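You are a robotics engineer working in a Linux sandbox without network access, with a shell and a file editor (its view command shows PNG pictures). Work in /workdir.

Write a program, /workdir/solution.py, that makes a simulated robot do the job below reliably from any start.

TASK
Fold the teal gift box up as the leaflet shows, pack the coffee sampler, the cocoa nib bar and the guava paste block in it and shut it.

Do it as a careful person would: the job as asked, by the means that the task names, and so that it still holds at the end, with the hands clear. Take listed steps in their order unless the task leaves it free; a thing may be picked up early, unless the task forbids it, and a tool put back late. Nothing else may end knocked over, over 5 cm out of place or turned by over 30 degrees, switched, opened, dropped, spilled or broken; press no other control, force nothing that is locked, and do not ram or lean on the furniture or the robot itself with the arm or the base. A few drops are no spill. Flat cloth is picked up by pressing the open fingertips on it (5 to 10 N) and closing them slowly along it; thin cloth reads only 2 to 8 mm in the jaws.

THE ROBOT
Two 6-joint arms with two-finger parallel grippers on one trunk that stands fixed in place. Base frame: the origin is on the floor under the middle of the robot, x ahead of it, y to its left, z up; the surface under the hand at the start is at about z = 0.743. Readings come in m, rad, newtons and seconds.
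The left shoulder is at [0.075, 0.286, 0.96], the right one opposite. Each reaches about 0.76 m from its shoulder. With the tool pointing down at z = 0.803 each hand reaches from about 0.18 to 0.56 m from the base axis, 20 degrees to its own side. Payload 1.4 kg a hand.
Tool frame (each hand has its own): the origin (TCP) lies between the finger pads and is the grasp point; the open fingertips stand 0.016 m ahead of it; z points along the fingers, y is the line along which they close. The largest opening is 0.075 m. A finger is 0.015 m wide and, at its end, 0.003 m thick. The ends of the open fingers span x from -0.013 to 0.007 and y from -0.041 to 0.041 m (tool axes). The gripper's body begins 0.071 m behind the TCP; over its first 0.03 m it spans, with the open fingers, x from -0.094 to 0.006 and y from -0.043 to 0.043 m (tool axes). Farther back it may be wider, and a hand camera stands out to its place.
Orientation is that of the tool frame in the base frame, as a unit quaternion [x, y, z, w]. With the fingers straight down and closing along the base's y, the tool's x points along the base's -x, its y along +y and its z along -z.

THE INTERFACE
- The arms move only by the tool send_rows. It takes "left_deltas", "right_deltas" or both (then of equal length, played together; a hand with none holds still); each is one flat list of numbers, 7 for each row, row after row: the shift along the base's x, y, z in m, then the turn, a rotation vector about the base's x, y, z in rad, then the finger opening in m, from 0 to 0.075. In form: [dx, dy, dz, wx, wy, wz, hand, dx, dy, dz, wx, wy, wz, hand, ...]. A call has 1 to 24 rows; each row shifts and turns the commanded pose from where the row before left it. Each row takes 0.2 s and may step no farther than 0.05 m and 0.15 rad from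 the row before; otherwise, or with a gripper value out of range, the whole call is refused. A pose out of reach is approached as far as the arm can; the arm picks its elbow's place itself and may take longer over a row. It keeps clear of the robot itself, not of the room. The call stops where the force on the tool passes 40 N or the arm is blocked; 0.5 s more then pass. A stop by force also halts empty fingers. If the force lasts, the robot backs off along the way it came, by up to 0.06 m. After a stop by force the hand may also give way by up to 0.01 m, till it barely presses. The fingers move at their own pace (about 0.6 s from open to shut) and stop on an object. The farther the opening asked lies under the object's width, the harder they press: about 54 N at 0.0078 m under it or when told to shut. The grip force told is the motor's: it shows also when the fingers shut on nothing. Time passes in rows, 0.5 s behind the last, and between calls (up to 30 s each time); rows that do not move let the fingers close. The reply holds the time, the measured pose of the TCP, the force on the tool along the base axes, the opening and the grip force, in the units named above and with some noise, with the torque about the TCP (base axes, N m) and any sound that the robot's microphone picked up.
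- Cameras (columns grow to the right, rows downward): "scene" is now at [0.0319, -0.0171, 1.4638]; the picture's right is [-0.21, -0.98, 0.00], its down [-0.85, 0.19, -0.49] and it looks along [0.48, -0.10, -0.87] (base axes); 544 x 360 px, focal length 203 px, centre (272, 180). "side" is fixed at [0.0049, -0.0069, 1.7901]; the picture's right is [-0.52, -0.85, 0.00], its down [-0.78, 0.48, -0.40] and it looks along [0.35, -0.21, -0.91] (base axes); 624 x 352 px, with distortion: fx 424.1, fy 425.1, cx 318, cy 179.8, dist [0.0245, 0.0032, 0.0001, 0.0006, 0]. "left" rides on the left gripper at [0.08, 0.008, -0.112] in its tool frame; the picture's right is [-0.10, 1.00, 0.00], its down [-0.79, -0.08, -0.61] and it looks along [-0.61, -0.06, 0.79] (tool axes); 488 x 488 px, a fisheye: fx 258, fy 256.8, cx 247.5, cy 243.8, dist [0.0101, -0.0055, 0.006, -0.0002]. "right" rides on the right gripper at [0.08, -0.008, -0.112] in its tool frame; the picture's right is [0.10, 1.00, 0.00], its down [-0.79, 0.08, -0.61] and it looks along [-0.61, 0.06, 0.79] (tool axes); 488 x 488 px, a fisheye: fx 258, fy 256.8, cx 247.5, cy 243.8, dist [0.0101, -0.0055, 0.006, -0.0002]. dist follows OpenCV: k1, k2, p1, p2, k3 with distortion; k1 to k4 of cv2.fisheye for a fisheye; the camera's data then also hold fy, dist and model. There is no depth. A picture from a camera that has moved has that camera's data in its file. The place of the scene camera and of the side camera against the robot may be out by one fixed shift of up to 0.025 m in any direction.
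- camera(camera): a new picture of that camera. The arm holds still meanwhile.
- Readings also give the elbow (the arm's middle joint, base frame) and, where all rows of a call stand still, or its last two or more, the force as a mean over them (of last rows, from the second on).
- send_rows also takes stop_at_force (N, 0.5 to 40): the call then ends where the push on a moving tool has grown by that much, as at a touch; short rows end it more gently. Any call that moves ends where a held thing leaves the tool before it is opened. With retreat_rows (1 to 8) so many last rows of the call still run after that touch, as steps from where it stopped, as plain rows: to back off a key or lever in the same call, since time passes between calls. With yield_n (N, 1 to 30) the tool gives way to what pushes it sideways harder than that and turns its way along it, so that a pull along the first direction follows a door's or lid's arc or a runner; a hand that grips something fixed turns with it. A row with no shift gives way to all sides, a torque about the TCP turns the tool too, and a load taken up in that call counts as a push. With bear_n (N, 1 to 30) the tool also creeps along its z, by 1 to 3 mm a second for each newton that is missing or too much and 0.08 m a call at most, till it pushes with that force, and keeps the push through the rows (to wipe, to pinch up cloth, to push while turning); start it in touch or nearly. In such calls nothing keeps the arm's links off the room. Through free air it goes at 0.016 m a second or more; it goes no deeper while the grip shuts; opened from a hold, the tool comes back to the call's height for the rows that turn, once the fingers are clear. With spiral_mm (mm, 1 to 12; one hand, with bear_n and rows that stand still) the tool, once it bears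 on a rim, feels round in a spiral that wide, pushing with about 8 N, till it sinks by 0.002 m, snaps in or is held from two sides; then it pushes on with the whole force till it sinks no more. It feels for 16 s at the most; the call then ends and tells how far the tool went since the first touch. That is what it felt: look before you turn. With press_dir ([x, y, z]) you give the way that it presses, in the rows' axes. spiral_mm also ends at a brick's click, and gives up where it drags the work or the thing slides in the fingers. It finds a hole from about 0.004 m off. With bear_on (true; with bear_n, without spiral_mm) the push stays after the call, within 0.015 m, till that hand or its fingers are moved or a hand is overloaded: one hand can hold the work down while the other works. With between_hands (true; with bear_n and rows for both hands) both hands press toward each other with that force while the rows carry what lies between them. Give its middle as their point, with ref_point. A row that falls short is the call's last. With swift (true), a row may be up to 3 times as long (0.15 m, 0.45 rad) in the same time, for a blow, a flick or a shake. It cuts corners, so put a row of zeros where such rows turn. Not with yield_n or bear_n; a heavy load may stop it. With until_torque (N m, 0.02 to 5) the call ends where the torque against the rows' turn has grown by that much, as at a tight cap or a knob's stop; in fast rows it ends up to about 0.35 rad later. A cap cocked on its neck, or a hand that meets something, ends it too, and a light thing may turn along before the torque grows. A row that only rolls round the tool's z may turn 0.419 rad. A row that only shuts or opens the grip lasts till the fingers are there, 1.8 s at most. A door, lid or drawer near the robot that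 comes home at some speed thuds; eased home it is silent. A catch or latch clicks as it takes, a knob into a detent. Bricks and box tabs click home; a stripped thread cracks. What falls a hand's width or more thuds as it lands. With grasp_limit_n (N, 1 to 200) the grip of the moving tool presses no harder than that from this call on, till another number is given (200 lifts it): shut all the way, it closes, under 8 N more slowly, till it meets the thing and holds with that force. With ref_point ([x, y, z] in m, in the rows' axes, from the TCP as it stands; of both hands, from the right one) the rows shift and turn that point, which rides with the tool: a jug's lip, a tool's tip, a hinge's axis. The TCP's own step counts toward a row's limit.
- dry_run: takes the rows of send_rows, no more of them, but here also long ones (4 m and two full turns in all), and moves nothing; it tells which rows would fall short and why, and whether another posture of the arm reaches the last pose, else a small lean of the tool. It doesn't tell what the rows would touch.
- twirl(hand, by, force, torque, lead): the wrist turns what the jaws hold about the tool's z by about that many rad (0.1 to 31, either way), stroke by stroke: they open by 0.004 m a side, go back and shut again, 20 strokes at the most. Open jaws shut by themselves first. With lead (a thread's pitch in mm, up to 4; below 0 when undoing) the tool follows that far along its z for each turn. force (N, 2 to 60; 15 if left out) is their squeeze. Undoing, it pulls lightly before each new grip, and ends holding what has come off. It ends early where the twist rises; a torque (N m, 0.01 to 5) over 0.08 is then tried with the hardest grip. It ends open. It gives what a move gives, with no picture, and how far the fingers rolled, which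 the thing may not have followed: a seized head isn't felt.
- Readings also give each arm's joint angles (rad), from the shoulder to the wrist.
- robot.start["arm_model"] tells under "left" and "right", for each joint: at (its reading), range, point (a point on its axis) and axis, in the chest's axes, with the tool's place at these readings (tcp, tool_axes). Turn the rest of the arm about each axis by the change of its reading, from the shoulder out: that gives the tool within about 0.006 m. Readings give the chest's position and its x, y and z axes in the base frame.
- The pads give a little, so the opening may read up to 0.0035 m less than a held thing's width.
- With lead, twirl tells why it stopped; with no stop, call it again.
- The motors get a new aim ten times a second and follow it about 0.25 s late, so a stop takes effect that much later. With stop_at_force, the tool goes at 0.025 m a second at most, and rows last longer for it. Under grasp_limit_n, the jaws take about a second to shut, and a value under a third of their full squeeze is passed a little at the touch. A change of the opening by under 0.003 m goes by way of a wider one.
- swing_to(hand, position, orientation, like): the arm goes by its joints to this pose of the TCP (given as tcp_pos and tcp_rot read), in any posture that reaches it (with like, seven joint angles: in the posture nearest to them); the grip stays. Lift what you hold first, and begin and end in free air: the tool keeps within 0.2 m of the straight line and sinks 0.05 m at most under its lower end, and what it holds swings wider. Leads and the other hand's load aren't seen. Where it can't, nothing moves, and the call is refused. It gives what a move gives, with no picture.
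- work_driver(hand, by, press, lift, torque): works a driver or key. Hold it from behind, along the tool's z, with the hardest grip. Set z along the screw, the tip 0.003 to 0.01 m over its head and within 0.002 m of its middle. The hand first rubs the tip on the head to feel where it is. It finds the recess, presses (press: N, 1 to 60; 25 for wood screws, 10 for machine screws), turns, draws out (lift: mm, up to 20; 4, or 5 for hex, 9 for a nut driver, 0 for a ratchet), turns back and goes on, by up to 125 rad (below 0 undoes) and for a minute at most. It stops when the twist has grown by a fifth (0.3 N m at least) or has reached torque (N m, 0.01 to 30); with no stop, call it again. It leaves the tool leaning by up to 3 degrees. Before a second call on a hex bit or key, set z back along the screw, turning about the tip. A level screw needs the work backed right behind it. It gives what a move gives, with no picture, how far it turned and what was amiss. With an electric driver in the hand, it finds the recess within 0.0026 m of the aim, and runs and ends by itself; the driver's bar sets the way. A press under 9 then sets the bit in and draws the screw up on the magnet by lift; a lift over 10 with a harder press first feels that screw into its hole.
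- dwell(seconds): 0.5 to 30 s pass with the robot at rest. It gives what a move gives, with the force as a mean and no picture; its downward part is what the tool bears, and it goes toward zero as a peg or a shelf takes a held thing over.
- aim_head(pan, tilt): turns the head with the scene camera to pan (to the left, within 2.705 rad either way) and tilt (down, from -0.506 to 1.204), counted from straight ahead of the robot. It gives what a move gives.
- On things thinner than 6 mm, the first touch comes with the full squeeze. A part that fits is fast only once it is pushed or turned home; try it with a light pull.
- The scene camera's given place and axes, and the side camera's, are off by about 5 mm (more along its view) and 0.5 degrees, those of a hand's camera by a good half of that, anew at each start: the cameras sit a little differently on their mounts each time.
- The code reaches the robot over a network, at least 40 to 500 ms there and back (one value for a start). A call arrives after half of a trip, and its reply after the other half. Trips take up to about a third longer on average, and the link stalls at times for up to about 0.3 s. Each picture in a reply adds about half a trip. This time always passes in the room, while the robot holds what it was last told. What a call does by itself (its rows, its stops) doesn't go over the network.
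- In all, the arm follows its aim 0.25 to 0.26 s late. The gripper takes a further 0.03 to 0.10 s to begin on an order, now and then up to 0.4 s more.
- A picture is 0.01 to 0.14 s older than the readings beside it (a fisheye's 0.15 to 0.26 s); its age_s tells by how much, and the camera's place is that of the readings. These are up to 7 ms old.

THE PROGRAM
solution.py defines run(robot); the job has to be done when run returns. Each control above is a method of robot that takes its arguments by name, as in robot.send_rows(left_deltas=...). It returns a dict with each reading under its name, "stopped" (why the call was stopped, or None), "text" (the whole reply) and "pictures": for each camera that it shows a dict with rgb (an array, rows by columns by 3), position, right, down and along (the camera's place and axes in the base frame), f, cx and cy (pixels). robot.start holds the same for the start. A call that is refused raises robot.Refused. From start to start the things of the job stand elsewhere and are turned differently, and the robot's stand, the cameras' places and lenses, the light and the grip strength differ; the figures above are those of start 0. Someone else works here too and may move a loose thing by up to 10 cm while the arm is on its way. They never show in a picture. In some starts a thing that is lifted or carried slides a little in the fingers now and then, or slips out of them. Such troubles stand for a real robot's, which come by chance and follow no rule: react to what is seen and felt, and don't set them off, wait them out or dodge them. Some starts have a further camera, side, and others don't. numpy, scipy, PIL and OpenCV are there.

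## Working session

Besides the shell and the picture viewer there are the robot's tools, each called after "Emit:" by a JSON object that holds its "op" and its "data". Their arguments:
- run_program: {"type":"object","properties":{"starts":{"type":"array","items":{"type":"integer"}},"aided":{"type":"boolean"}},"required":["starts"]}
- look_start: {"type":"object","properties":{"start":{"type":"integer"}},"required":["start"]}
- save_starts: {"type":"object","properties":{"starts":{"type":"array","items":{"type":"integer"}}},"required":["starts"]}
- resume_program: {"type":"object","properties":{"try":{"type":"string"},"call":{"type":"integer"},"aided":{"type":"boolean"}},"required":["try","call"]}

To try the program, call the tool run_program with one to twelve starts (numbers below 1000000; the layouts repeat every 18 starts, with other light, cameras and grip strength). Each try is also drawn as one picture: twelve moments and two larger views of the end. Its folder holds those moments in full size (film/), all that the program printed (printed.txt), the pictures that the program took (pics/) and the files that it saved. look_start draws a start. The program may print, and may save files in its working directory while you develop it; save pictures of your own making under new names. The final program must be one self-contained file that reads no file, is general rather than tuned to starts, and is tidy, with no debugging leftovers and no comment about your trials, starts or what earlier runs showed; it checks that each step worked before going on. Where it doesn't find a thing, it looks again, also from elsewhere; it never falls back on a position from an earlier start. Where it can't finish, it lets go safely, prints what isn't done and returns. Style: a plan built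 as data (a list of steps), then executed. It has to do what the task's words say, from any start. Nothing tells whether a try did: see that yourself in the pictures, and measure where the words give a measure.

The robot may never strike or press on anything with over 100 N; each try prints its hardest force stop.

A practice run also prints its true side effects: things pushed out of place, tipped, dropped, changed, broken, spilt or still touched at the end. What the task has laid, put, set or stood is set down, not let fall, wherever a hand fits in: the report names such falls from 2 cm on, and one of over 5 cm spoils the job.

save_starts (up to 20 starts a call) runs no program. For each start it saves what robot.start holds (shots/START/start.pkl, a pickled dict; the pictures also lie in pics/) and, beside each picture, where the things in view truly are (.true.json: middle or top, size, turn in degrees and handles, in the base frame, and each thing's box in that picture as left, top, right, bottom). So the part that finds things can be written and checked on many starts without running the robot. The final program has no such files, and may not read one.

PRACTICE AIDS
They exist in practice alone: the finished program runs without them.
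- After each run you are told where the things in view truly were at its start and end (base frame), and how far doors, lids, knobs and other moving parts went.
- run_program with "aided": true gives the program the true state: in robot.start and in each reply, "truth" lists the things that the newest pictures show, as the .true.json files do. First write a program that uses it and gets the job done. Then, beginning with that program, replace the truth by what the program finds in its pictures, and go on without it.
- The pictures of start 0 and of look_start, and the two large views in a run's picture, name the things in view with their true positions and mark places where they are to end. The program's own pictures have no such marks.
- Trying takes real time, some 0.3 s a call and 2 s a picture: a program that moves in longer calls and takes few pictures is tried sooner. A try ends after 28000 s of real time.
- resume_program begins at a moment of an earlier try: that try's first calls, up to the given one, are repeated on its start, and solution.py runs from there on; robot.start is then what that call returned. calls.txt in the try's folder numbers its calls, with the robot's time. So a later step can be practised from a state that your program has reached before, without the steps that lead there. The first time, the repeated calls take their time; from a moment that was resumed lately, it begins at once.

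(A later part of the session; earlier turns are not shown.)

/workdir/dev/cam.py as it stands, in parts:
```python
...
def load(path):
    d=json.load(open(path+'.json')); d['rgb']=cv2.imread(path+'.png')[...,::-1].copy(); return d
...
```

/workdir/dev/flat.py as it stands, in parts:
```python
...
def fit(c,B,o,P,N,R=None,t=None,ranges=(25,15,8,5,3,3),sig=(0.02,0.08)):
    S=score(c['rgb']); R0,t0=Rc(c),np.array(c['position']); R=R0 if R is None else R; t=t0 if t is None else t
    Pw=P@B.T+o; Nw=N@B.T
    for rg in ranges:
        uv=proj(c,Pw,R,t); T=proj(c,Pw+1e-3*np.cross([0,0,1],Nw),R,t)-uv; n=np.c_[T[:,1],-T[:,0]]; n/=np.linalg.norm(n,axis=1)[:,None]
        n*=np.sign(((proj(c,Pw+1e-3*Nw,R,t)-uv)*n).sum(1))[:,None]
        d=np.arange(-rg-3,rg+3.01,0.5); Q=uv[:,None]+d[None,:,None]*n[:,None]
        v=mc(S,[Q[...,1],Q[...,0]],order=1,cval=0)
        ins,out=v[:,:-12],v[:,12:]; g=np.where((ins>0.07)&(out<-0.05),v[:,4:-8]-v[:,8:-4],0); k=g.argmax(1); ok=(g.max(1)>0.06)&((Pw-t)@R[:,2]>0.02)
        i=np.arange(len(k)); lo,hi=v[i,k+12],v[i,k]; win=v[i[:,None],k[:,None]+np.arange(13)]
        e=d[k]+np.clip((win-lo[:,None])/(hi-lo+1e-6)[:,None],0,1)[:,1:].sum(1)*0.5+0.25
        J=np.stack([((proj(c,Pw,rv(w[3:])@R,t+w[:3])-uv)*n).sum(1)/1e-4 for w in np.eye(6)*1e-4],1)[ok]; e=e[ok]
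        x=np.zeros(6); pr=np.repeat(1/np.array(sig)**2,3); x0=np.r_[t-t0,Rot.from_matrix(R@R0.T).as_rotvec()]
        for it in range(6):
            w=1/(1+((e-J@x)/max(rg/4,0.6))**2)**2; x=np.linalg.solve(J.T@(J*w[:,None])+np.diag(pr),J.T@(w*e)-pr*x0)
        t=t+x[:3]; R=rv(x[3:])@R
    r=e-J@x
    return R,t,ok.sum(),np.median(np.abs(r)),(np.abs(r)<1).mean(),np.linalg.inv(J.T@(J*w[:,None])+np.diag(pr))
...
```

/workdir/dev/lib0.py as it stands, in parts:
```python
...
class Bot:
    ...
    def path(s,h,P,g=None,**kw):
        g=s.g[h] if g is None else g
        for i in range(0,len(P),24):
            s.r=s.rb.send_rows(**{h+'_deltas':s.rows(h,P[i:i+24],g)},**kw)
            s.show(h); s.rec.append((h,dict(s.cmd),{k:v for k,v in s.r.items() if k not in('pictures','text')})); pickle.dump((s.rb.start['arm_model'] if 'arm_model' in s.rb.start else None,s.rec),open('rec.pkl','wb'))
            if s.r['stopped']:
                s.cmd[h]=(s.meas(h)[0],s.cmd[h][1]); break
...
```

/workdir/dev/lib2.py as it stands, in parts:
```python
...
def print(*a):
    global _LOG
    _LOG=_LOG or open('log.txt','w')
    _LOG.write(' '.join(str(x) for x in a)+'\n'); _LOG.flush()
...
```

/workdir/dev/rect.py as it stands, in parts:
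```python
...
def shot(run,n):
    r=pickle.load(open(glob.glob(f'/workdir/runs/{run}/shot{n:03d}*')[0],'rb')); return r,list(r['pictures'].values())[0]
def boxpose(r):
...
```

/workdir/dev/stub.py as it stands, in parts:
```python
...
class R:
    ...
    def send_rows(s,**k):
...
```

View /workdir/pics/a.png

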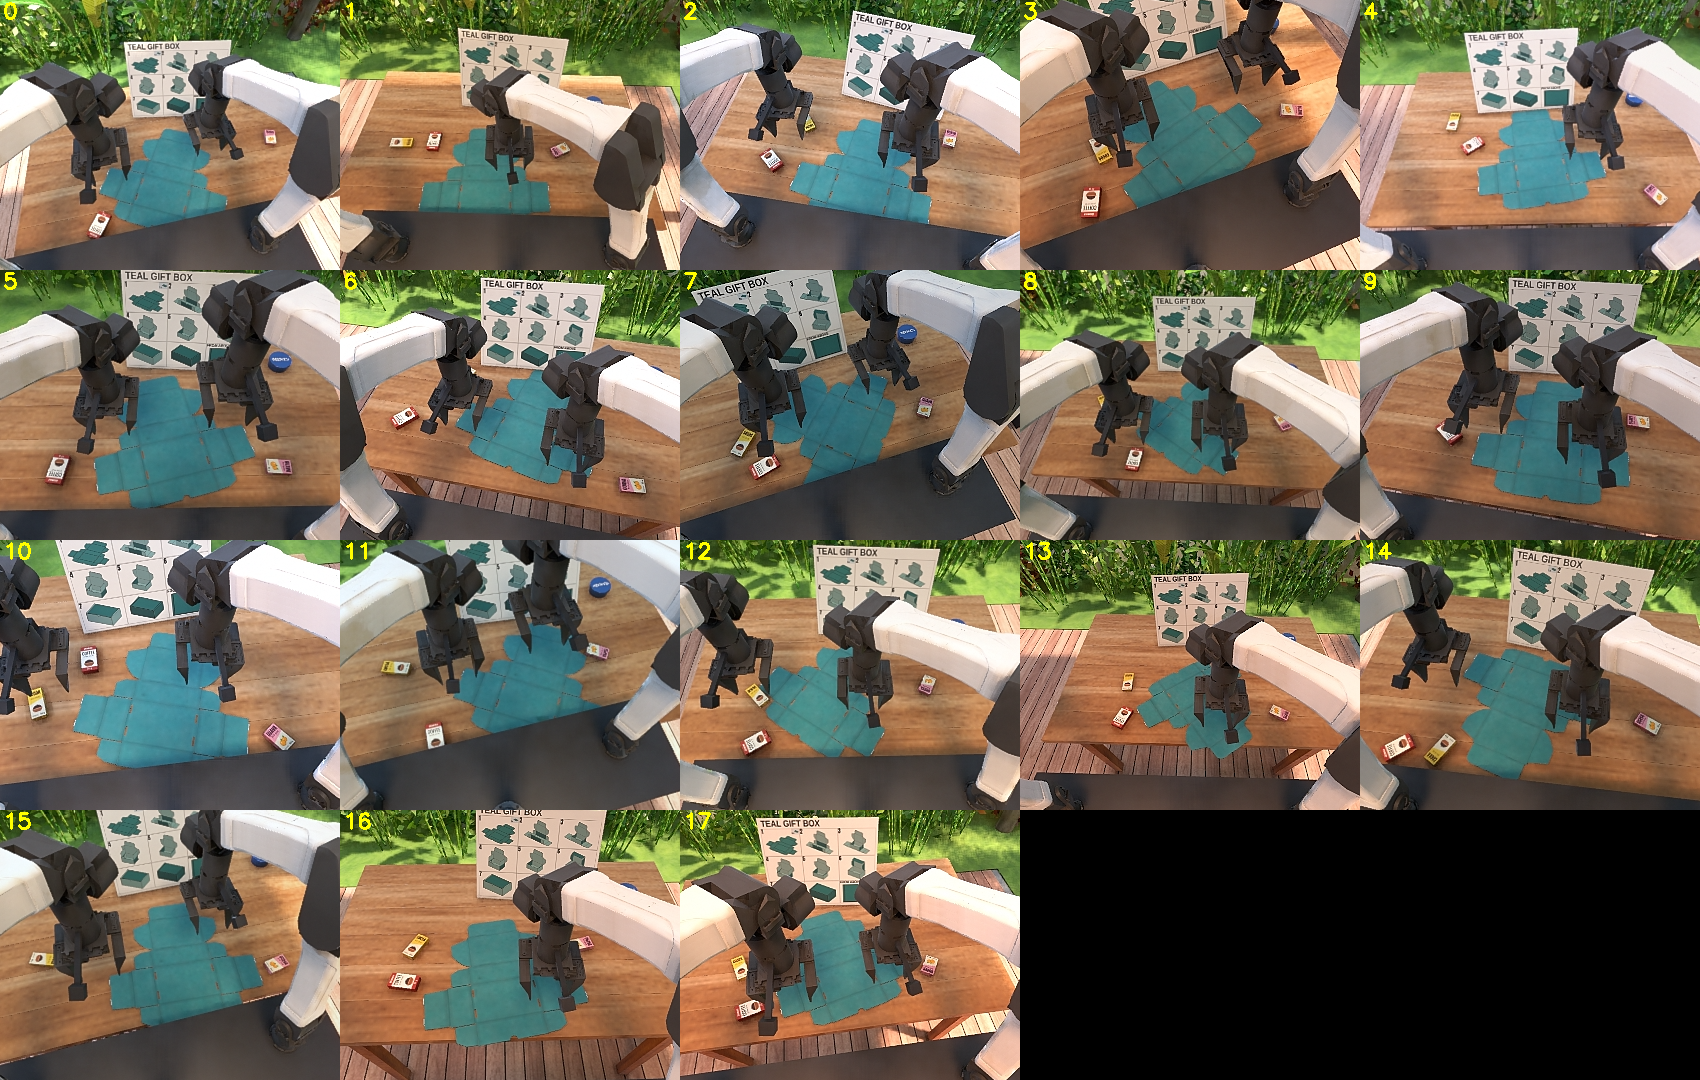

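```bash
mkdir -p /workdir/src; cd /workdir/src
cat > a_core.py <<'EOF'
from collections import namedtuple

import cv2
import numpy as np
from scipy.ndimage import map_coordinates
from scipy.spatial.transform import Rotation

# Lengths are in mm and the angles of poses and creases in degrees, except inside the arm model.
HANDS = ('left', 'right')
SIDE = {'left': -1, 'right': 1}
OTHER = {'left': 'right', 'right': 'left'}
TABLE = 743.0


class Trouble(Exception):
    """A step did not work out."""


# ---------------------------------------------------------------- rotations

def turn(w):
    return cv2.Rodrigues(np.asarray(w, float))[0]


def turn_of(R):
    return Rotation.from_matrix(R).as_rotvec()


def rot_x(deg):
    return turn([np.radians(deg), 0, 0])


def rot_y(deg):
    return turn([0, np.radians(deg), 0])


def rot_z(deg):
    return turn([0, 0, np.radians(deg)])


def wrap(deg):
    return (deg + 180) % 360 - 180


def sin(deg):
    return np.sin(np.radians(deg))


def cos(deg):
    return np.cos(np.radians(deg))


# ---------------------------------------------------------------- the arms

DOWN = np.diag([-1.0, 1, -1])
FLANGE = np.array([[0, 0, 1.0], [0, 1, 0], [-1, 0, 0]])
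UPPER_ARM, FOREARM, WRIST = 264.0, np.array([245.0, 0, 60]), 74.1
TCP = np.array([44, 0, 166.3])
LIMITS = np.array([[-2.58, 3.02], [-1.535, 2.059], [0.035, 3.054],
                   [-1.535, 1.535], [0.035, 3.106], [-2.059, 2.059]])
STIFFNESS = np.array([80, 80, 80, 10, 10, 10]) * 1e3      # N mm / rad
STICTION = np.array([4, 12, 9, 7, 7, 4]) * 1e-3           # rad


def arm_foot(hand):
    return np.array([60, -300 * SIDE[hand], 960.0])


def forward(hand, q):
    """The tool's place and axes, and a point and the axis of each joint."""
    s, foot = SIDE[hand], arm_foot(hand)
    R1 = turn([0, 0, s * q[0]])
    shoulder = foot + 20 * R1[:, 0]
    R2 = R1 @ turn([0, q[1], 0])
    elbow = shoulder + UPPER_ARM * R2[:, 2]
    R3 = R2 @ turn([0, q[2] - np.pi / 2, 0])
    bend = elbow + R3 @ FOREARM
    R4 = R3 @ turn([0, q[3], 0])
    wrist = bend + WRIST * R4[:, 0]
    R5 = R4 @ turn([0, 0, -s * (q[4] - np.pi / 2)])
    R = R5 @ turn([s * q[5], 0, 0]) @ FLANGE
    points = np.array([foot, shoulder, elbow, bend, wrist, wrist])
    axes = np.array([[0, 0, s], R1[:, 1], R1[:, 1], R1[:, 1], -s * R4[:, 2], s * R5[:, 0]])
    return wrist + R @ TCP, R, points, axes


def inverse(hand, p, R):
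    """Joint angles for a tool pose, and how far they are from the nearest limit."""
    s = SIDE[hand]
    wrist = p - R @ TCP - arm_foot(hand)
    bearing = np.arctan2(wrist[1], wrist[0])
    R1 = turn([0, 0, bearing])
    z = R1.T @ R[:, 2]
    swing = np.arcsin(np.clip(z[1], -1, 1))
    pitch = np.arctan2(-z[2], z[0])
    pitch += 2 * np.pi * (pitch < -1.5)
    u = np.hypot(wrist[0], wrist[1]) - 20 - WRIST * np.cos(pitch)
    v = wrist[2] + WRIST * np.sin(pitch)
    fore = np.linalg.norm(FOREARM)
    c = (u * u + v * v - UPPER_ARM ** 2 - fore ** 2) / (2 * UPPER_ARM * fore)
    e = np.arccos(np.clip(c, -1, 1))
    q2 = np.arctan2(u, v) - np.arctan2(fore * np.sin(e), UPPER_ARM + fore * np.cos(e))
    q3 = e + np.arctan2(FOREARM[2], FOREARM[0])
    rest = (R1 @ turn([0, pitch, 0]) @ turn([0, 0, swing])).T @ R @ FLANGE.T
    q = np.array([s * bearing, q2, q3, pitch - q2 - q3 + np.pi / 2, np.pi / 2 - s * swing,
                  s * np.arctan2(rest[2, 1], rest[1, 1])])
    return q, min((q - LIMITS[:, 0]).min(), (LIMITS[:, 1] - q).min(), 3 * (1 - c))


def weight_torques(hand, q):
    """Rough torques (N m) of the arm's own weight about its joints."""
    p, R, points, axes = forward(hand, q)
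    lumps = [((points[1] + points[2]) / 2, 1.0, 1), (points[2], 0.4, 1), ((points[2] + points[3]) / 2, 0.7, 2),
             (points[3], 0.4, 2), (points[4], 0.4, 3), (p - R @ [30, 0, 110], 0.7, 5)]
    return sum((np.cross(at - points, [0, 0, -9.81e-3 * kg]) * axes).sum(1) * (np.arange(6) <= last)
               for at, kg, last in lumps)


# An arm's errors: joint zeros, joint sag, the foot's shift and tilt, the camera's shift and tilt.
ARM_SPREAD = np.r_[[0.03] * 5, 0.05, [0.003] * 6, [1.5] * 3, [0.004] * 3, [2.5] * 3, [0.005] * 3]


def true_pose(hand, q, errors, torques):
    p, R = forward(hand, q + errors[:6] + errors[6:12] * torques)[:2]
    tilt, foot = turn(errors[15:18]), arm_foot(hand)
    return tilt @ (p - foot) + foot + errors[12:15], tilt @ R


def joints_for(hand, p, R, errors):
    """The joint readings at which the tool truly has this pose, and their margin to the limits."""
    tilt, foot = turn(errors[15:18]), arm_foot(hand)
    q, margin = inverse(hand, tilt.T @ (p - foot - errors[12:15]) + foot, tilt.T @ R)
    q = q - errors[:6] - errors[6:12] * weight_torques(hand, q)
    return q, min(margin + 0.05, (q - LIMITS[:, 0]).min(), (LIMITS[:, 1] - q).min())


Way = namedtuple('Way', 'p R grip push')    # the TCP's place and axes, the opening and the force to exert


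def fingertip(opening, finger):
    """A fingertip in tool axes; finger is +1 or -1 along the tool's y, or 0 for the middle."""
    return np.array([-2.5, finger * opening / 2, 16])


class Arms:
    """Moves the hands through waypoints, allowing for the arms' errors, stiction and softness."""

    def __init__(self, robot):
        self.robot = robot
        self.reply = dict(robot.start)
        self.errors = {h: np.zeros(len(ARM_SPREAD)) for h in HANDS}
        self.sent, self.joints, self.slack, self.way = {}, {}, {}, {}
        for h in HANDS:
            self.restart(h, min(self.opening(h), 75))

    def reading(self, hand):
        return (np.array(self.reply[hand + '_tcp_pos']) * 1e3,
                Rotation.from_quat(self.reply[hand + '_tcp_rot']).as_matrix())

    def opening(self, hand):
        return self.reply[hand + '_grip_width'] * 1e3

    def pose(self, hand):
        q = inverse(hand, *self.reading(hand))[0]
        return true_pose(hand, q, self.errors[hand], weight_torques(hand, q))

    def restart(self, hand, grip):
        self.sent[hand] = self.reading(hand)
        self.joints[hand] = inverse(hand, *self.sent[hand])[0]
        self.slack[hand] = np.zeros(6)
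        self.way[hand] = Way(*self.pose(hand), grip, np.zeros(3))

    def reaches(self, hand, way, margin=0.03):
        return joints_for(hand, way.p, way.R, self.errors[hand])[1] > margin

    def rows(self, hand, ways):
        (p, R), rows = self.sent[hand], []
        for way in ways:
            q = joints_for(hand, way.p, way.R, self.errors[hand])[0]
            self.slack[hand] = np.clip(self.slack[hand] + 10 * (q - self.joints[hand]), -STICTION, STICTION)
            self.joints[hand] = q
            tcp, axes_now, points, axes = forward(hand, q)
            give = np.cross(axes, tcp + 16 * axes_now[:, 2] - points) @ way.push / STIFFNESS
            aim = np.clip(q + self.slack[hand] + give, LIMITS[:, 0] + 0.01, LIMITS[:, 1] - 0.01)
            p_next, R_next = forward(hand, aim)[:2]
            shift, spin = p_next - p, turn_of(R_next @ R.T)
            share = min(1, 49 / (np.linalg.norm(shift) + 1e-9), 0.149 / (np.linalg.norm(spin) + 1e-9))
            rows += [*(shift * share / 1e3), *(spin * share), np.clip(way.grip, 0, 75) / 1e3]
            p, R = p + shift * share, turn(spin * share) @ R
        self.sent[hand], self.way[hand] = (p, R), ways[-1]
        return [float(x) for x in rows]

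    def move(self, paths, step=30, **options):
        """Plays {hand: waypoints}, the hands' n-th waypoints together. False if the robot stopped."""
        dense = {h: [self.way[h]] for h in paths}
        for i in range(max(map(len, paths.values()))):
            ends = {h: (dense[h][-1], path[min(i, len(path) - 1)]) for h, path in paths.items()}
            n = 1 + int(max(max(np.linalg.norm(b.p - a.p) / step, np.linalg.norm(turn_of(b.R @ a.R.T)) / 0.11,
                                np.linalg.norm(b.push - a.push) / 8) for a, b in ends.values()))
            for h, (a, b) in ends.items():
                spin = turn_of(b.R @ a.R.T)
                dense[h] += [Way(a.p + (b.p - a.p) * t, turn(spin * t) @ a.R, b.grip, a.push + (b.push - a.push) * t)
                             for t in np.arange(1, n + 1) / n]
        for h in paths:
            if not all(self.reaches(h, way, -0.02) for way in dense[h][1:]):
                raise Trouble(f'the {h} hand cannot reach')
        for i in range(1, len(dense[h]), 24):
            rows = {h + '_deltas': self.rows(h, dense[h][i:i + 24]) for h in paths}
            self.reply = self.robot.send_rows(**rows, **options)
            if self.reply['stopped'] or 'out of reach' in self.reply['text']:
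                for h in paths:
                    self.restart(h, self.way[h].grip)
                return False
        return True
EOF
cat > b_see.py <<'EOF'


# ---------------------------------------------------------------- cameras

class View:
    """A picture with the place and axes of its camera."""

    def __init__(self, data):
        self.lens = {key: data.get(key) for key in ('f', 'fy', 'cx', 'cy', 'dist', 'model')}
        self.at = np.array(data['position']) * 1e3
        self.axes = np.array([data['right'], data['down'], data['along']], float).T
        self.rgb = cv2.GaussianBlur(np.asarray(data['rgb'], np.float32), (0, 0), 0.7)
        red, green, blue = self.rgb.transpose(2, 0, 1)
        self.teal = (np.minimum(green, blue) - red) / (red + green + blue + 30)

    def project(self, points, at=None, axes=None):
        q = (points - (self.at if at is None else at)) @ (self.axes if axes is None else axes)
        lens = self.lens
        if lens['model'] == 'fisheye':
            r = np.hypot(q[..., 0], q[..., 1]) + 1e-9
            angle = np.arctan2(r, q[..., 2])
            bounded = np.minimum(angle, 1.6) ** 2
            xy = q[..., :2] * (angle * np.polyval([*lens['dist'][::-1], 1], bounded) / r)[..., None]
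        else:
            xy = q[..., :2] / np.maximum(q[..., 2:], 1)
        return xy * [lens['f'], lens['fy'] or lens['f']] + [lens['cx'], lens['cy']]

    def sample(self, image, pixels):
        return map_coordinates(image, [pixels[..., 1], pixels[..., 0]], order=1, cval=0)


# ---------------------------------------------------------------- the blank

# The box's frame: the origin is on the table under the middle of the base, X runs to the right,
# Y towards the lid and Z up. This is the right half of the flat blank's outline.
HALF_OUTLINE = [(0, -115.5), (7, -118.5), (10, -125.3), (94, -125.3), (94, -124), (126, -122), (150, -107.5),
                (150, -67), (147, -64), (147, -62.5), (162, -62.5), (162, -58.7), (230, -56), (230, 56),
                (162, 58.7), (162, 62.5), (147, 62.5), (147, 64), (150, 67), (150, 107.5), (126, 122), (94, 124),
                (90, 128.5), (99, 131.5), (110, 137.5), (120, 147), (128, 157), (141, 179), (141, 219),
                (86.5, 238.5), (86.5, 245), (81, 246), (81, 286), (78.5, 295), (72, 301.5), (63, 304), (0, 304)]
OUTLINE = np.array(HALF_OUTLINE + [(-x, y) for x, y in HALF_OUTLINE[-2:0:-1]], float)


def edge_points(polygon, step=4):
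    """Points along an anticlockwise polygon's sides, and the outward normal at each."""
    points, normals = [], []
    for a, b in zip(polygon, np.roll(polygon, -1, 0)):
        length = np.linalg.norm(b - a)
        n = int(length / step) if length >= 6 else 0
        points += [a + (b - a) * (i + 0.5) / n for i in range(n)]
        normals += [np.array([b[1] - a[1], a[0] - b[0]]) / length] * n
    return np.array(points), np.array(normals)


def frame(place):
    """Origin and axes of a frame on the table, given as x, y and turn."""
    return np.array([place[0], place[1], TABLE]), rot_z(place[2])


def search_blank(view):
    """The flat blank's rough place, from matching its shape to the table as seen from above."""
    cell, size = 6, 55
    x, y = np.meshgrid(np.arange(-200, 1000, cell), np.arange(-700, 700, cell))
    teal = view.sample(view.teal, view.project(np.stack([x, y, np.full_like(x, TABLE)], -1)))
    votes = (teal > 0.08).astype(np.float32) - (teal < -0.06)
    best = (-np.inf, None)
    for yaw in range(-180, 180, 3):
        shape = np.zeros((2 * size + 1,) * 2, np.float32)
        cv2.fillPoly(shape, [np.int32(np.round(OUTLINE @ rot_z(yaw)[:2, :2].T / cell + size))], 1)
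        shape = 2 * shape - cv2.dilate(shape, np.ones((9, 9)))
        match = cv2.matchTemplate(votes, shape, cv2.TM_CCORR) / np.abs(shape).sum()
        i, j = np.unravel_index(match.argmax(), match.shape)
        if match[i, j] > best[0]:
            best = (match[i, j], np.array([x[i + size, j + size], y[i + size, j + size], yaw], float))
    return best


def teal_edges(view, pixels, normals, reach):
    """How far along each normal the nearest change from teal to wood lies, and where there is one."""
    offsets = np.arange(-reach - 3, reach + 3.01, 0.5)
    v = view.sample(view.teal, pixels[:, None] + offsets[:, None] * normals[:, None])
    drop = np.where((v[:, :-12] > 0.07) & (v[:, 12:] < -0.05), v[:, 4:-8] - v[:, 8:-4], 0)
    k = drop.argmax(1)
    window = v[np.arange(len(k))[:, None], k[:, None] + np.arange(13)]
    share = np.clip((window - window[:, -1:]) / (window[:, :1] - window[:, -1:] + 1e-6), 0, 1)
    return offsets[k] + share[:, 1:].sum(1) * 0.5 + 0.25, drop.max(1) > 0.06


def fit_camera(view, at, axes, spread, reaches):
    """The camera's shift and tilt against the flat blank, their covariance and the count of edge points that fit."""
    points, outward = edge_points(OUTLINE)
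    points, outward = np.c_[points, np.full(len(points), 3)], np.c_[outward, np.zeros(len(points))]
    prior, change = np.linalg.inv(spread), np.zeros(6)

    def project(d, what=points):
        return view.project(what, at + d[:3], turn(d[3:]) @ axes)

    for reach in reaches:
        pixels = project(change)
        along = project(change, points + np.cross([0, 0, 1], outward)) - pixels
        normals = along[:, ::-1] * [1, -1] / (np.linalg.norm(along, axis=1)[:, None] + 1e-9)
        normals *= np.sign(((project(change, points + outward) - pixels) * normals).sum(1))[:, None]
        miss, seen = teal_edges(view, pixels, normals, reach)
        slope = np.stack([((project(change + d) - pixels) * normals).sum(1) / 1e-4 for d in np.eye(6) * 1e-4], 1)
        miss, slope, step = miss[seen], slope[seen], np.zeros(6)
        for _ in range(6):
            weight = 0.4 / (1 + ((miss - slope @ step) / max(reach / 4, 0.6)) ** 2) ** 2
            information = slope.T @ (slope * weight[:, None]) + prior
            step = np.linalg.solve(information, slope.T @ (weight * miss) - prior @ change)
        change = change + step
    good = np.abs(miss - slope @ step) < 1
    return change, np.linalg.inv(information), good.sum(), good.mean() if len(good) else 0


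class Sight:
    """Keeps the box's place and the errors of the arms and cameras, as one Kalman filter."""

    PART = {'box': slice(0, 3), 'scene': slice(3, 9), 'left': slice(9, 33), 'right': slice(33, 57)}
    JITTER = np.diag([1.0] * 3 + [0.004] * 3) ** 2

    def __init__(self, arms):
        self.arms = arms
        self.state = np.zeros(57)
        self.spread = np.diag(np.r_[1, 1, 1, [13] * 3, [0.008] * 3, ARM_SPREAD, ARM_SPREAD]) ** 2
        self.place = self.state[self.PART['box']]
        arms.errors = {h: self.state[self.PART[h]] for h in HANDS}

    def take(self, camera):
        """A new view, and a function that gives its camera's true pose for a state."""
        view = View(self.arms.robot.camera(camera=camera)['pictures'][camera])
        at, axes, part = view.at, view.axes, self.PART[camera]
        if camera == 'scene':
            def pose(state):
                return at + state[part][:3], turn(state[part][3:]) @ axes
        else:
            p, R = self.arms.reading(camera)
            q = inverse(camera, p, R)[0]
            torques = weight_torques(camera, q)

            def pose(state):
                e = state[part]
                p_true, R_true = true_pose(camera, q, e, torques)
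                return p_true + R_true @ (R.T @ (at - p) + e[18:21]), R_true @ turn(e[21:]) @ R.T @ axes
        view.at, view.axes = pose(self.state)
        return view, pose

    def box_moved(self, mm, deg):
        self.spread[:3] = self.spread[:, :3] = 0
        self.spread[:3, :3] = np.diag([mm, mm, deg]) ** 2

    def learn(self, view, pose):
        """Improves the state from a view of the flat blank. False if the view doesn't fit."""
        def in_box(state):
            (origin, B), (at, axes) = frame(state[:3]), pose(state)
            return B.T @ (at - origin), B.T @ axes

        at, axes = in_box(self.state)
        nudged = [in_box(self.state + d) for d in np.eye(57) * 1e-4]
        H = np.array([np.r_[p - at, turn_of(R @ axes.T)] for p, R in nudged]).T / 1e-4
        expected = H @ self.spread @ H.T + self.JITTER
        change, left, count, share = fit_camera(view, at, axes, expected, (35, 25, 15, 8, 5, 3, 3))
        gain = self.spread @ H.T @ np.linalg.inv(expected)
        self.note = (count, round(share, 2), change[:3].round(1), np.degrees(change[3:]).round(1))
        if count < 40 or share < 0.6:
            return False
        self.state += gain @ change
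        self.spread -= gain @ (expected - left) @ gain.T
        view.at, view.axes = pose(self.state)
        return True
EOF
cat > /workdir/dev/t1.py <<'EOF'
import sys,pickle,glob,json
exec(open('/workdir/src/a_core.py').read()+open('/workdir/src/b_see.py').read())
np.set_printoptions(precision=2,suppress=True,linewidth=200)
for s in range(18):
    st=pickle.load(open(f'/workdir/shots/{s}/start.pkl','rb'))
    t=[t for t in json.load(open(f'/workdir/shots/{s}/pics/000_scene.true.json'))['things'] if t['name']=='teal gift box']
    m,p=search_blank(View(st['pictures']['scene'])); print(s,round(m,2),p,t and (t[0]['centre'],t[0]['yaw']))
class RB:
    def camera(s,camera): return s.r
for run in('018_start9','018_start4'):
    rb=RB(); sh=lambda n:pickle.load(open(glob.glob(f'/workdir/runs/{run}/shot{n:03d}*')[0],'rb'))
    rb.start=rb.r=sh(1); A=Arms(rb); S=Sight(A); v,po=S.take('scene'); S.place[:]=search_blank(v)[1]; S.box_moved(25,4); print(S.learn(v,po),S.note,S.place)
    for n in range(2,13):
        for k,h in((n,'left'),(n+11,'right')):
            A.reply=rb.r=sh(k); print(k,S.learn(*S.take(h)),*S.note,S.place)
EOF
cd /workdir/dev; time python3 t1.py
```

```text
0 0.8 [ 292.  -34. -117.] ([0.292, -0.061, 0.744], -117.0)
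1 0.55 [250. 104. -87.] ([0.248, 0.086, 0.744], -88.0)
2 0.67 [280.  26. -96.] ([0.257, 0.012, 0.744], -97.0)
3 0.7 [ 292. -136.  -72.] ([0.289, -0.123, 0.744], -72.0)
4 0.86 [382. -40. -81.] ([0.388, -0.04, 0.744], -82.0)
5 0.84 [328. -16. -78.] ([0.333, -0.039, 0.744], -77.0)
6 0.64 [ 460.   62. -102.] ([0.444, 0.065, 0.744], -103.0)
7 0.7 [ 316. -106.  -42.] ([0.328, -0.13, 0.744], -41.0)
8 0.44 [ 436.   62. -123.] ([0.453, 0.06, 0.744], -124.0)
9 0.7 [382.  14. -90.] ([0.366, -0.004, 0.744], -89.0)
10 0.76 [ 280.  -10. -105.] ([0.294, -0.003, 0.744], -106.0)
11 0.67 [ 280. -130. -123.] ([0.263, -0.136, 0.744], -122.0)
12 0.6 [ 334.  110. -123.] ([0.356, 0.123, 0.744], -124.0)
13 0.44 [538.  14. 123.] ([0.537, -0.005, 0.744], 125.0)
14 0.69 [466.  62.  75.] ([0.488, 0.061, 0.744], 73.0)
15 0.84 [ 316. -136.  -96.] ([0.304, -0.134, 0.744], -95.0)
16 0.73 [418.  14. -81.] ([0.42, -0.015, 0.744], -81.0)
17 0.64 [406. -46. -75.] ([0.423, -0.043, 0.744], -76.0)
True (np.int64(414), np.float64(1.0), array([-5.9,  0.1, -7.5]), array([ 0.3, -0.1, -0.7])) [381.92  12.45 -89.34]
2 True 356 0.95 [-16.7  16.1   1.9] [-1.7  1.2 -0.7] [367.75   4.76 -89.25]
13 True 341 0.96 [-1.9  2.7  0.2] [-0.2 -0.6  5. ] [364.49   1.11 -89.46]
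3 True 213 0.92 [ 3.4 -1.8  0.2] [-0.3  0.1 -0.2] [363.28  -0.74 -89.28]
14 True 199 0.88 [ 0.1 -2.5 -0.7] [-0.1 -0.6  0.2] [364.73  -0.91 -89.17]
4 True 181 0.98 [-1.9  1.8 -2.5] [-0.1  0.4  0.1] [364.35   1.84 -89.18]
15 True 175 0.98 [ 5.5  0.4 -1.3] [-0.4 -1.2 -0.2] [365.65  -2.45 -89.07]
5 True 273 0.9 [-4.2  0.1 -3.3] [-0.2  0.5  0.1] [361.38  -0.76 -88.75]
16 True 287 0.97 [ 0.1  2.9 -2.6] [ 0.2 -0.2 -0.1] [360.52  -3.29 -88.85]
6 True 160 0.95 [-1.7  5.5 -0.1] [-0.1  0.1  0.4] [358.33  -0.95 -88.61]
17 True 133 0.8 [-0.8  2.8 -0.1] [ 0.2 -0.3 -0.5] [358.04  -1.93 -88.67]
7 True 187 0.93 [ 1.1  0.  -0.7] [-0.2  0.4 -0.1] [358.48  -2.37 -88.74]
18 True 176 0.89 [ 1.6 -1.  -2.7] [-0.7 -1.2  0. ] [358.83  -1.7  -88.68]
8 True 339 0.95 [3.1 1.  1.2] [ 0.6  0.  -0.2] [358.11  -0.22 -88.55]
19 True 336 0.98 [-7.3  1.2  2.7] [ 0.7  0.3 -0.2] [356.74  -3.51 -88.8 ]
9 True 146 0.86 [ 1.7  0.8 -0.6] [-0.1 -0.3  0.1] [356.84  -3.12 -88.79]
20 True 152 0.77 [-1.2  1.2 -0.9] [ 0.1  0.4 -0.1] [356.8   -3.28 -88.8 ]
10 True 225 0.9 [ 1.7 -0.2  0.3] [-0.3  0.4 -0.2] [356.77  -3.06 -88.78]
21 True 220 0.94 [-3.1  0.7 -0.2] [-0.3 -0.4  0.1] [356.73  -3.32 -88.8 ]
11 True 297 0.94 [-1.2 -0.8  0.5] [-0.2 -0.   0.6] [356.96  -3.49 -88.84]
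22 True 250 0.9 [-0.7 -1.1  0.3] [-0.2  0.1 -0.3] [357.01  -3.58 -88.83]
12 True 252 0.96 [-0.3  0.6  0.5] [-0.   0.  -0.1] [356.96  -3.54 -88.83]
23 True 221 0.98 [ 0.6  0.2 -1.4] [-0.1 -0.3  0.2] [356.88  -3.67 -88.84]
True (np.int64(374), np.float64(0.99), array([ 7.8, -2.5, -3.6]), array([0.2, 0.1, 1. ])) [382.47 -38.28 -81.97]
2 True 313 0.95 [ -4.2 -10.8   0.1] [ 1.7 -0.6 -4. ] [390.29 -39.9  -81.92]
13 True 324 0.95 [ 2.5  0.7 -1.4] [ 1.4  2.6 -0.5] [392.13 -37.28 -81.85]
3 True 197 0.92 [-3.6 -2.5 -0.7] [ 0.2  0.2 -0.3] [394.77 -36.1  -82.09]
14 True 199 0.96 [ 0.2 -1.  -0.1] [-0.2 -0.1  0.2] [395.12 -35.4  -82.07]
4 True 140 0.97 [-3.7 -2.  -1.4] [-0.1  0.5 -0.1] [396.58 -34.76 -82.22]
15 True 150 0.97 [ 4.3 -1.1 -1.2] [-0.1 -0.5 -0.2] [397.25 -36.93 -82.17]
5 True 250 0.95 [-1.3  0.8 -1.7] [-0.   0.4 -0.2] [395.72 -35.62 -82.04]
16 True 253 0.96 [ 1.4  1.2 -2. ] [-0.2 -0.2 -0. ] [394.11 -37.27 -82.2 ]
6 True 133 0.96 [ 1.6  3.1 -1. ] [-0.2  0.2  0.4] [393.76 -35.59 -82.15]
17 True 138 0.95 [-3.2  2.7 -1. ] [-0.3 -0.1 -0.2] [394.76 -36.28 -82.05]
7 True 186 0.94 [-0.3 -0.3  0. ] [ 0.1 -0.1 -0.2] [394.67 -36.2  -82.04]
18 True 187 0.93 [-0.8 -0.5  0.4] [-0.3  0.3  0.3] [394.22 -36.66 -82.1 ]
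8 True 281 0.97 [ 1.8 -0.4  1.5] [ 0.1 -0.2 -0. ] [393.85 -35.53 -82.02]
19 True 313 0.97 [-4.   1.2  0.2] [0.3 0.3 0.1] [392.83 -37.38 -82.16]
9 True 150 0.87 [ 1.4  1.4 -0.5] [ 0.  -0.3  0.5] [392.78 -36.97 -82.15]
20 True 127 0.86 [-0.4  0.7  0.5] [0.2 0.1 0. ] [392.56 -37.29 -82.19]
10 True 212 0.91 [ 0.9 -0.7  0.8] [-0.1  0.1 -0.1] [392.57 -37.07 -82.18]
21 True 215 0.91 [-1.7 -0.2  0.6] [-0.1  0.   0.1] [392.39 -37.55 -82.21]
11 True 216 0.95 [ 0.7 -0.5  0.6] [-0.1 -0.1  0.1] [392.35 -37.35 -82.2 ]
22 True 238 0.97 [-1.2 -0.4  1.1] [-0.3 -0.2 -0.1] [392.4  -37.61 -82.2 ]
12 True 189 0.97 [-0.5 -0.1 -0.5] [ 0.   0.  -0.3] [392.25 -37.51 -82.17]
23 True 198 0.97 [ 1.2 -0.1  0.4] [ 0.  -0.1 -0.1] [392.05 -37.74 -82.2 ]
real	0m5.311s
user	0m4.954s
sys	0m0.213s
```

```bash
cd /workdir/dev; cat > t2.py <<'EOF'
import sys,pickle,glob,json
exec(open('/workdir/src/a_core.py').read()+open('/workdir/src/b_see.py').read())
from scipy.optimize import minimize
np.set_printoptions(precision=2,suppress=True,linewidth=200)
sets=[]
for run in('018_start9','018_start4'):
    sh=lambda n:pickle.load(open(glob.glob(f'/workdir/runs/{run}/shot{n:03d}*')[0],'rb'))
    for h,n0 in(('left',2),('right',13)):
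        r=sh(1); qp=inverse(h,np.array(r[h+'_tcp_pos'])*1e3,Rotation.from_quat(r[h+'_tcp_rot']).as_matrix())[0]; D=[]
        for n in range(n0,n0+11):
            r=sh(n); t=[t for t in r['truth'] if t['name']=='teal gift box'][0]; o,B=frame([t['centre'][0]*1e3,t['centre'][1]*1e3,t['yaw']])
            v=View(r['pictures'][h]); p,R=np.array(r[h+'_tcp_pos'])*1e3,Rotation.from_quat(r[h+'_tcp_rot']).as_matrix(); q=inverse(h,p,R)[0]
            ch,C,k,s=fit_camera(v,B.T@(v.at-o),B.T@v.axes,np.diag([20]*3+[.08]*3)**2,(35,25,15,8,5,3,3,3)); T=np.kron(np.eye(2),B)
            _,_,P,A=forward(h,q); J=np.vstack([np.cross(A,v.at-P).T,A.T]); g=weight_torques(h,q)
            sk=lambda c:np.block([[np.eye(3),np.cross(np.eye(3),v.at-c).T],[np.zeros((3,3)),np.eye(3)]])
            F=dict(off=J,sag=J*g,lash=J*np.sign(q-qp),glash=J*np.tanh(g/0.1),gain=J*(q-[0,.5,1.3,1,1.57,0]),harm=np.hstack([J*np.sin(2*q),J*np.cos(2*q)]),cs=np.vstack([R,0*R]),cr=np.vstack([0*R,R]),
              bs=sk(arm_foot(h))[:,:3],br=sk(arm_foot(h))[:,3:],box=sk(o)[:,[0,1,5]]*[.3,.3,.005],link=np.vstack([np.array([P[2]-P[1],P[3]-P[2],P[4]-P[3],p-P[4]]).T,np.zeros((3,4))]),
              toolr=sk(P[4])[:,3:]@R)
            D.append((T@ch,T@C@T.T,F,q,g)); qp=q
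        sets.append(D)
pickle.dump(sets,open('sets.pkl','wb'))
from scipy.linalg import block_diag
def nll(hp,names,show=False):
    tot=0
    for D in sets:
        y=np.concatenate([d[0] for d in D]); K=block_diag(*[d[1]+np.diag([np.exp(hp[0])]*3+[np.exp(hp[1])]*3)**2 for d in D]); Xs={}
        for n,s in list(zip(names,np.exp(hp[2:])))+[('box',1),('cs',2.5),('cr',.005)]:
            X=np.vstack([d[2][n] for d in D]); K=K+s*s*X@X.T; Xs[n]=s*s*X
        a=np.linalg.solve(K,y); tot+=.5*y@a+.5*np.linalg.slogdet(K)[1]
        if show: print('   ',*[f"{n}{(X.T@a*(1 if n in('cs','bs','box') else 1e3)).round(1)}" for n,X in Xs.items() if n!='box'])
    return tot
for names in(['off'],['off','sag'],['off','lash'],['off','glash'],['off','gain'],['off','harm'],['off','link'],['off','bs','br'],['off','toolr'],['off','sag','lash','glash','gain','harm','link','bs','br','toolr']):
    s=minimize(nll,np.log([1,.004]+[3 if n=='bs' else .01 for n in names]),args=(names,),method='L-BFGS-B'); print(names,round(s.fun,1),np.exp(s.x)*1e3)
nll(s.x,names,True)
EOF
time python3 t2.py
```

```text
['off'] -353.8 [1983.23    5.17   32.55]
['off', 'sag'] -366.7 [1629.26    4.38   35.89    5.77]
['off', 'lash'] -366.6 [1732.45    4.35   33.45    2.06]
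['off', 'glash'] -368.9 [1815.59    4.34   33.35    4.39]
['off', 'gain'] -375.2 [1142.52    5.04   34.54   13.6 ]
['off', 'harm'] -378.4 [1238.78    4.32   33.86    6.59]
['off', 'link'] -361.6 [1392.33    4.97   30.21   66.58]
['off', 'bs', 'br'] -394.0 [1364.14    4.5    28.69 5592.81    7.36]
['off', 'toolr'] -354.0 [1984.54    5.16   32.37    3.07]
['off', 'sag', 'lash', 'glash', 'gain', 'harm', 'link', 'bs', 'br', 'toolr'] -471.0 [ 379.21    1.92   28.38    2.02    2.13    2.93    0.03    1.21   12.89 6304.26   10.9     2.45]
    off[-2.3 -8.5  0.4 40.2  3.8 -6.1] sag[ 0.   1.3  0.1  0.4  0.1 -0. ] lash[-3.5 -1.1  1.1 -1.3 -1.5 -1.9] glash[ 0.  -0.1  0.   3.7  2.3 -0.2] gain[-0.  0. -0.  0. -0. -0.] harm[-0.3  0.4  0.2  0.6  0.1 -0.4 -0.1 -0.3 -0.3 -0.1 -0.4 -1.7] link[ -7.  -12.5  -9.    1.6] bs[12.5 -5.6 -4.2] br[ 3.4 -7.3  0.3] toolr[0.7 0.6 0. ] cs[ 6.6 -2.1 -1.4] cr[2.6 0.5 1.5]
    off[  4.9  -7.6  -2.8  27.5   6.4 -77.9] sag[ 0.   2.   1.3  2.7  0.1 -0. ] lash[-3.4 -3.2 -2.3 -5.1 -1.5 -2.2] glash[ 0.  -0.1 -0.   1.5  5.5 -0. ] gain[-0.  0.  0. -0. -0. -0.] harm[-0.1 -0.1 -0.5 -0.6  0.4 -0.8  0.7 -0.4  0.4  1.8 -0.6 -0.2] link[-11.1  -4.6 -22.3  -1.1] bs[ 8.   5.8 -5.2] br[ -2.9 -21.9   0.7] toolr[-1.2 -0.2 -0.6] cs[ 1.2  1.9 -0.6] cr[-4.8 -1.2 -3.4]
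    off[ -3.  -14.9   6.6 -26.3  -9.9 -74.3] sag[ 0.   0.9  1.7  1.2  0.  -0. ] lash[-2.   0.2  0.8 -0.3 -0.5 -0.2] glash[ 0.  -0.2  0.1  1.6  2.7 -0.2] gain[ 0.  0. -0. -0.  0.  0.] harm[ 0.   0.2 -0.1  0.2  0.1  0.1 -0.1  0.  -0.2  0.6 -0.3 -0.6] link[ -5.9  -8.1  -9.7 -12.8] bs[-3.1 -8.1 -4.3] br[  8.1 -13.9   0.4] toolr[-0.2 -0.4  0.6] cs[ 0.8 -1.  -3.1] cr[-1.  -3.6  2.8]
    off[-11.  -12.9   3.9 -22.4 -40.9  -7.6] sag[ 0.   1.2  2.3  0.6 -0.1  0. ] lash[-2.5 -0.3  0.9 -0.9 -0.8 -1. ] glash[ 0.  -0.1  0.   1.2  1.3  0.4] gain[-0. -0. -0. -0.  0.  0.] harm[-0.4  0.1 -0.1 -0.1 -0.1  0.   0.2  0.2 -0.1  0.3 -0.5  0.1] link[-10.8  -8.5  -6.1  -8.9] bs[-0.2  2.1 -2.6] br[ -1.7 -10.1  -1.6] toolr[-1.6 -1.7 -0.1] cs[-1.4 -2.4 -1.7] cr[-7.2 -7.7  1. ]
real	0m2.446s
user	0m3.801s
sys	0m0.088s
```

```bash
cd /workdir/dev; cat > t3.py <<'EOF'
import pickle,numpy as np
from scipy.optimize import minimize
from scipy.linalg import block_diag
np.set_printoptions(precision=2,suppress=True,linewidth=200)
sets=pickle.load(open('sets.pkl','rb'))
for D in sets:
    for d in D: F=d[2]; F['scale']=F['link'].sum(1,keepdims=True); F['bz']=F['bs'][:,2:]
y=np.concatenate([d[0] for D in sets for d in D])
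own=lambda n:block_diag(*[np.vstack([d[2][n] for d in D]) for D in sets]); shared=lambda n:np.vstack([d[2][n] for D in sets for d in D])
C=block_diag(*[d[1] for D in sets for d in D]); 
def run(names,show=False):
    Xs=[shared(n[1:]) if n[0]=='*' else own(n) for n in names]; G=[X@X.T for X in Xs]; K0=C+sum(s*s*own(n)@own(n).T for n,s in(('box',1),('cs',2.5),('cr',.005)))
    def K(hp): return K0+np.diag(np.tile(np.repeat(np.exp(2*hp[:2]),3),44))+sum(np.exp(2*h)*g for h,g in zip(hp[2:],G))
    def nll(hp): k=K(hp); return .5*y@np.linalg.solve(k,y)+.5*np.linalg.slogdet(k)[1]
    s=minimize(nll,np.log([1,.004]+[3 if n.strip('*') in('bs','bz') else .005 for n in names]),method='L-BFGS-B'); print(round(s.fun,1),(np.exp(s.x[:2])*[1,1e3]),*[f"{n}={v*(1 if n.strip('*') in('bs','bz') else 1e3):.1f}" for n,v in zip(names,np.exp(s.x[2:]))])
    a=np.linalg.solve(K(s.x),y)
    if show:
        for n,X,h in zip(names,Xs,s.x[2:]): print('   ',n,(X.T@a*np.exp(2*h)*(1 if n.strip('*') in('bs','bz') else 1e3)).round(1))
b=['off','bs','br','*sag','*lash','*glash']
run(b,True)
for e in(['*scale'],['*link'],['link'],['*scale','lash','glash','sag'],['*scale','harm'],['*scale','toolr'],['*scale','*br','*bz']): run(b+e,len(e)==3)
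EOF
time python3 t3.py
```

```text
-464.6 [0.64 2.91] off=27.8 bs=5.4 br=11.5 *sag=3.4 *lash=1.9 *glash=2.6
    off [ -2.9  -7.3  -2.9  35.1   4.   -6.8   3.9  -1.8  -0.9  17.6   7.9 -79.9  -0.7 -10.8   2.8 -30.2 -10.  -73.3  -9.8  -7.5   3.5 -24.4 -41.9  -6.7]
    bs [11.  -4.5 -2.2  6.9  6.1 -4.2 -4.1 -6.1 -2.2 -2.1  0.9 -2.3]
    br [  2.4  -9.1   0.5  -2.6 -18.7   0.7   6.9 -17.    0.1   0.2 -15.1  -1.7]
    *sag [ 0.   0.7  3.8  3.8 -0.2 -0.1]
    *lash [-3.3 -1.  -1.  -1.6 -1.3 -1.6]
    *glash [ 0.  -0.2  0.   1.5  3.6 -0.5]
-477.6 [0.55 2.79] off=28.3 bs=6.2 br=10.1 *sag=2.0 *lash=1.8 *glash=2.7 *scale=10.7
-475.5 [0.55 2.79] off=28.1 bs=6.1 br=10.1 *sag=1.5 *lash=1.8 *glash=2.9 *link=15.7
-470.5 [0.51 2.68] off=28.3 bs=6.0 br=10.4 *sag=2.1 *lash=1.8 *glash=2.8 link=16.9
-493.1 [0.39 2.08] off=28.3 bs=6.2 br=10.9 *sag=3.2 *lash=1.7 *glash=2.6 *scale=10.0 lash=1.4 glash=0.1 sag=0.0
-484.0 [0.51 2.15] off=29.0 bs=6.2 br=10.3 *sag=1.7 *lash=1.8 *glash=3.0 *scale=11.3 harm=1.9
-477.7 [0.55 2.79] off=28.1 bs=6.2 br=10.1 *sag=2.0 *lash=1.8 *glash=2.7 *scale=10.5 toolr=2.6
-481.1 [0.56 2.74] off=27.9 bs=6.0 br=3.9 *sag=1.9 *lash=1.9 *glash=3.1 *scale=10.0 *br=10.5 *bz=1.9
    off [ -3.   -2.8  -3.1  40.5   3.5  -6.4   4.6  -0.3  -1.   23.2   8.7 -80.2  -1.8 -10.6   5.4 -26.1  -9.4 -74.2 -10.5  -5.6   4.8 -20.4 -42.7  -6. ]
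    bs [12.3 -5.1 -2.1  8.3  6.9 -3.8 -2.6 -7.6 -2.2 -0.3  1.3 -1.6]
    br [ 0.1  3.3  0.1 -3.  -3.1  0.1  4.4 -1.5  0.  -1.3 -0.8 -0.2]
    *sag [ 0.   1.3  1.1  2.1 -0.1  0. ]
    *lash [-3.2 -1.1  0.2 -2.  -1.3 -1.7]
    *glash [ 0.  -0.2  0.1  2.5  4.2  0.3]
    *scale [-9.8]
    *br [  1.  -15.6  -0.2]
    *bz [-1.]
real	0m14.959s
user	0m28.237s
sys	0m1.409s
```

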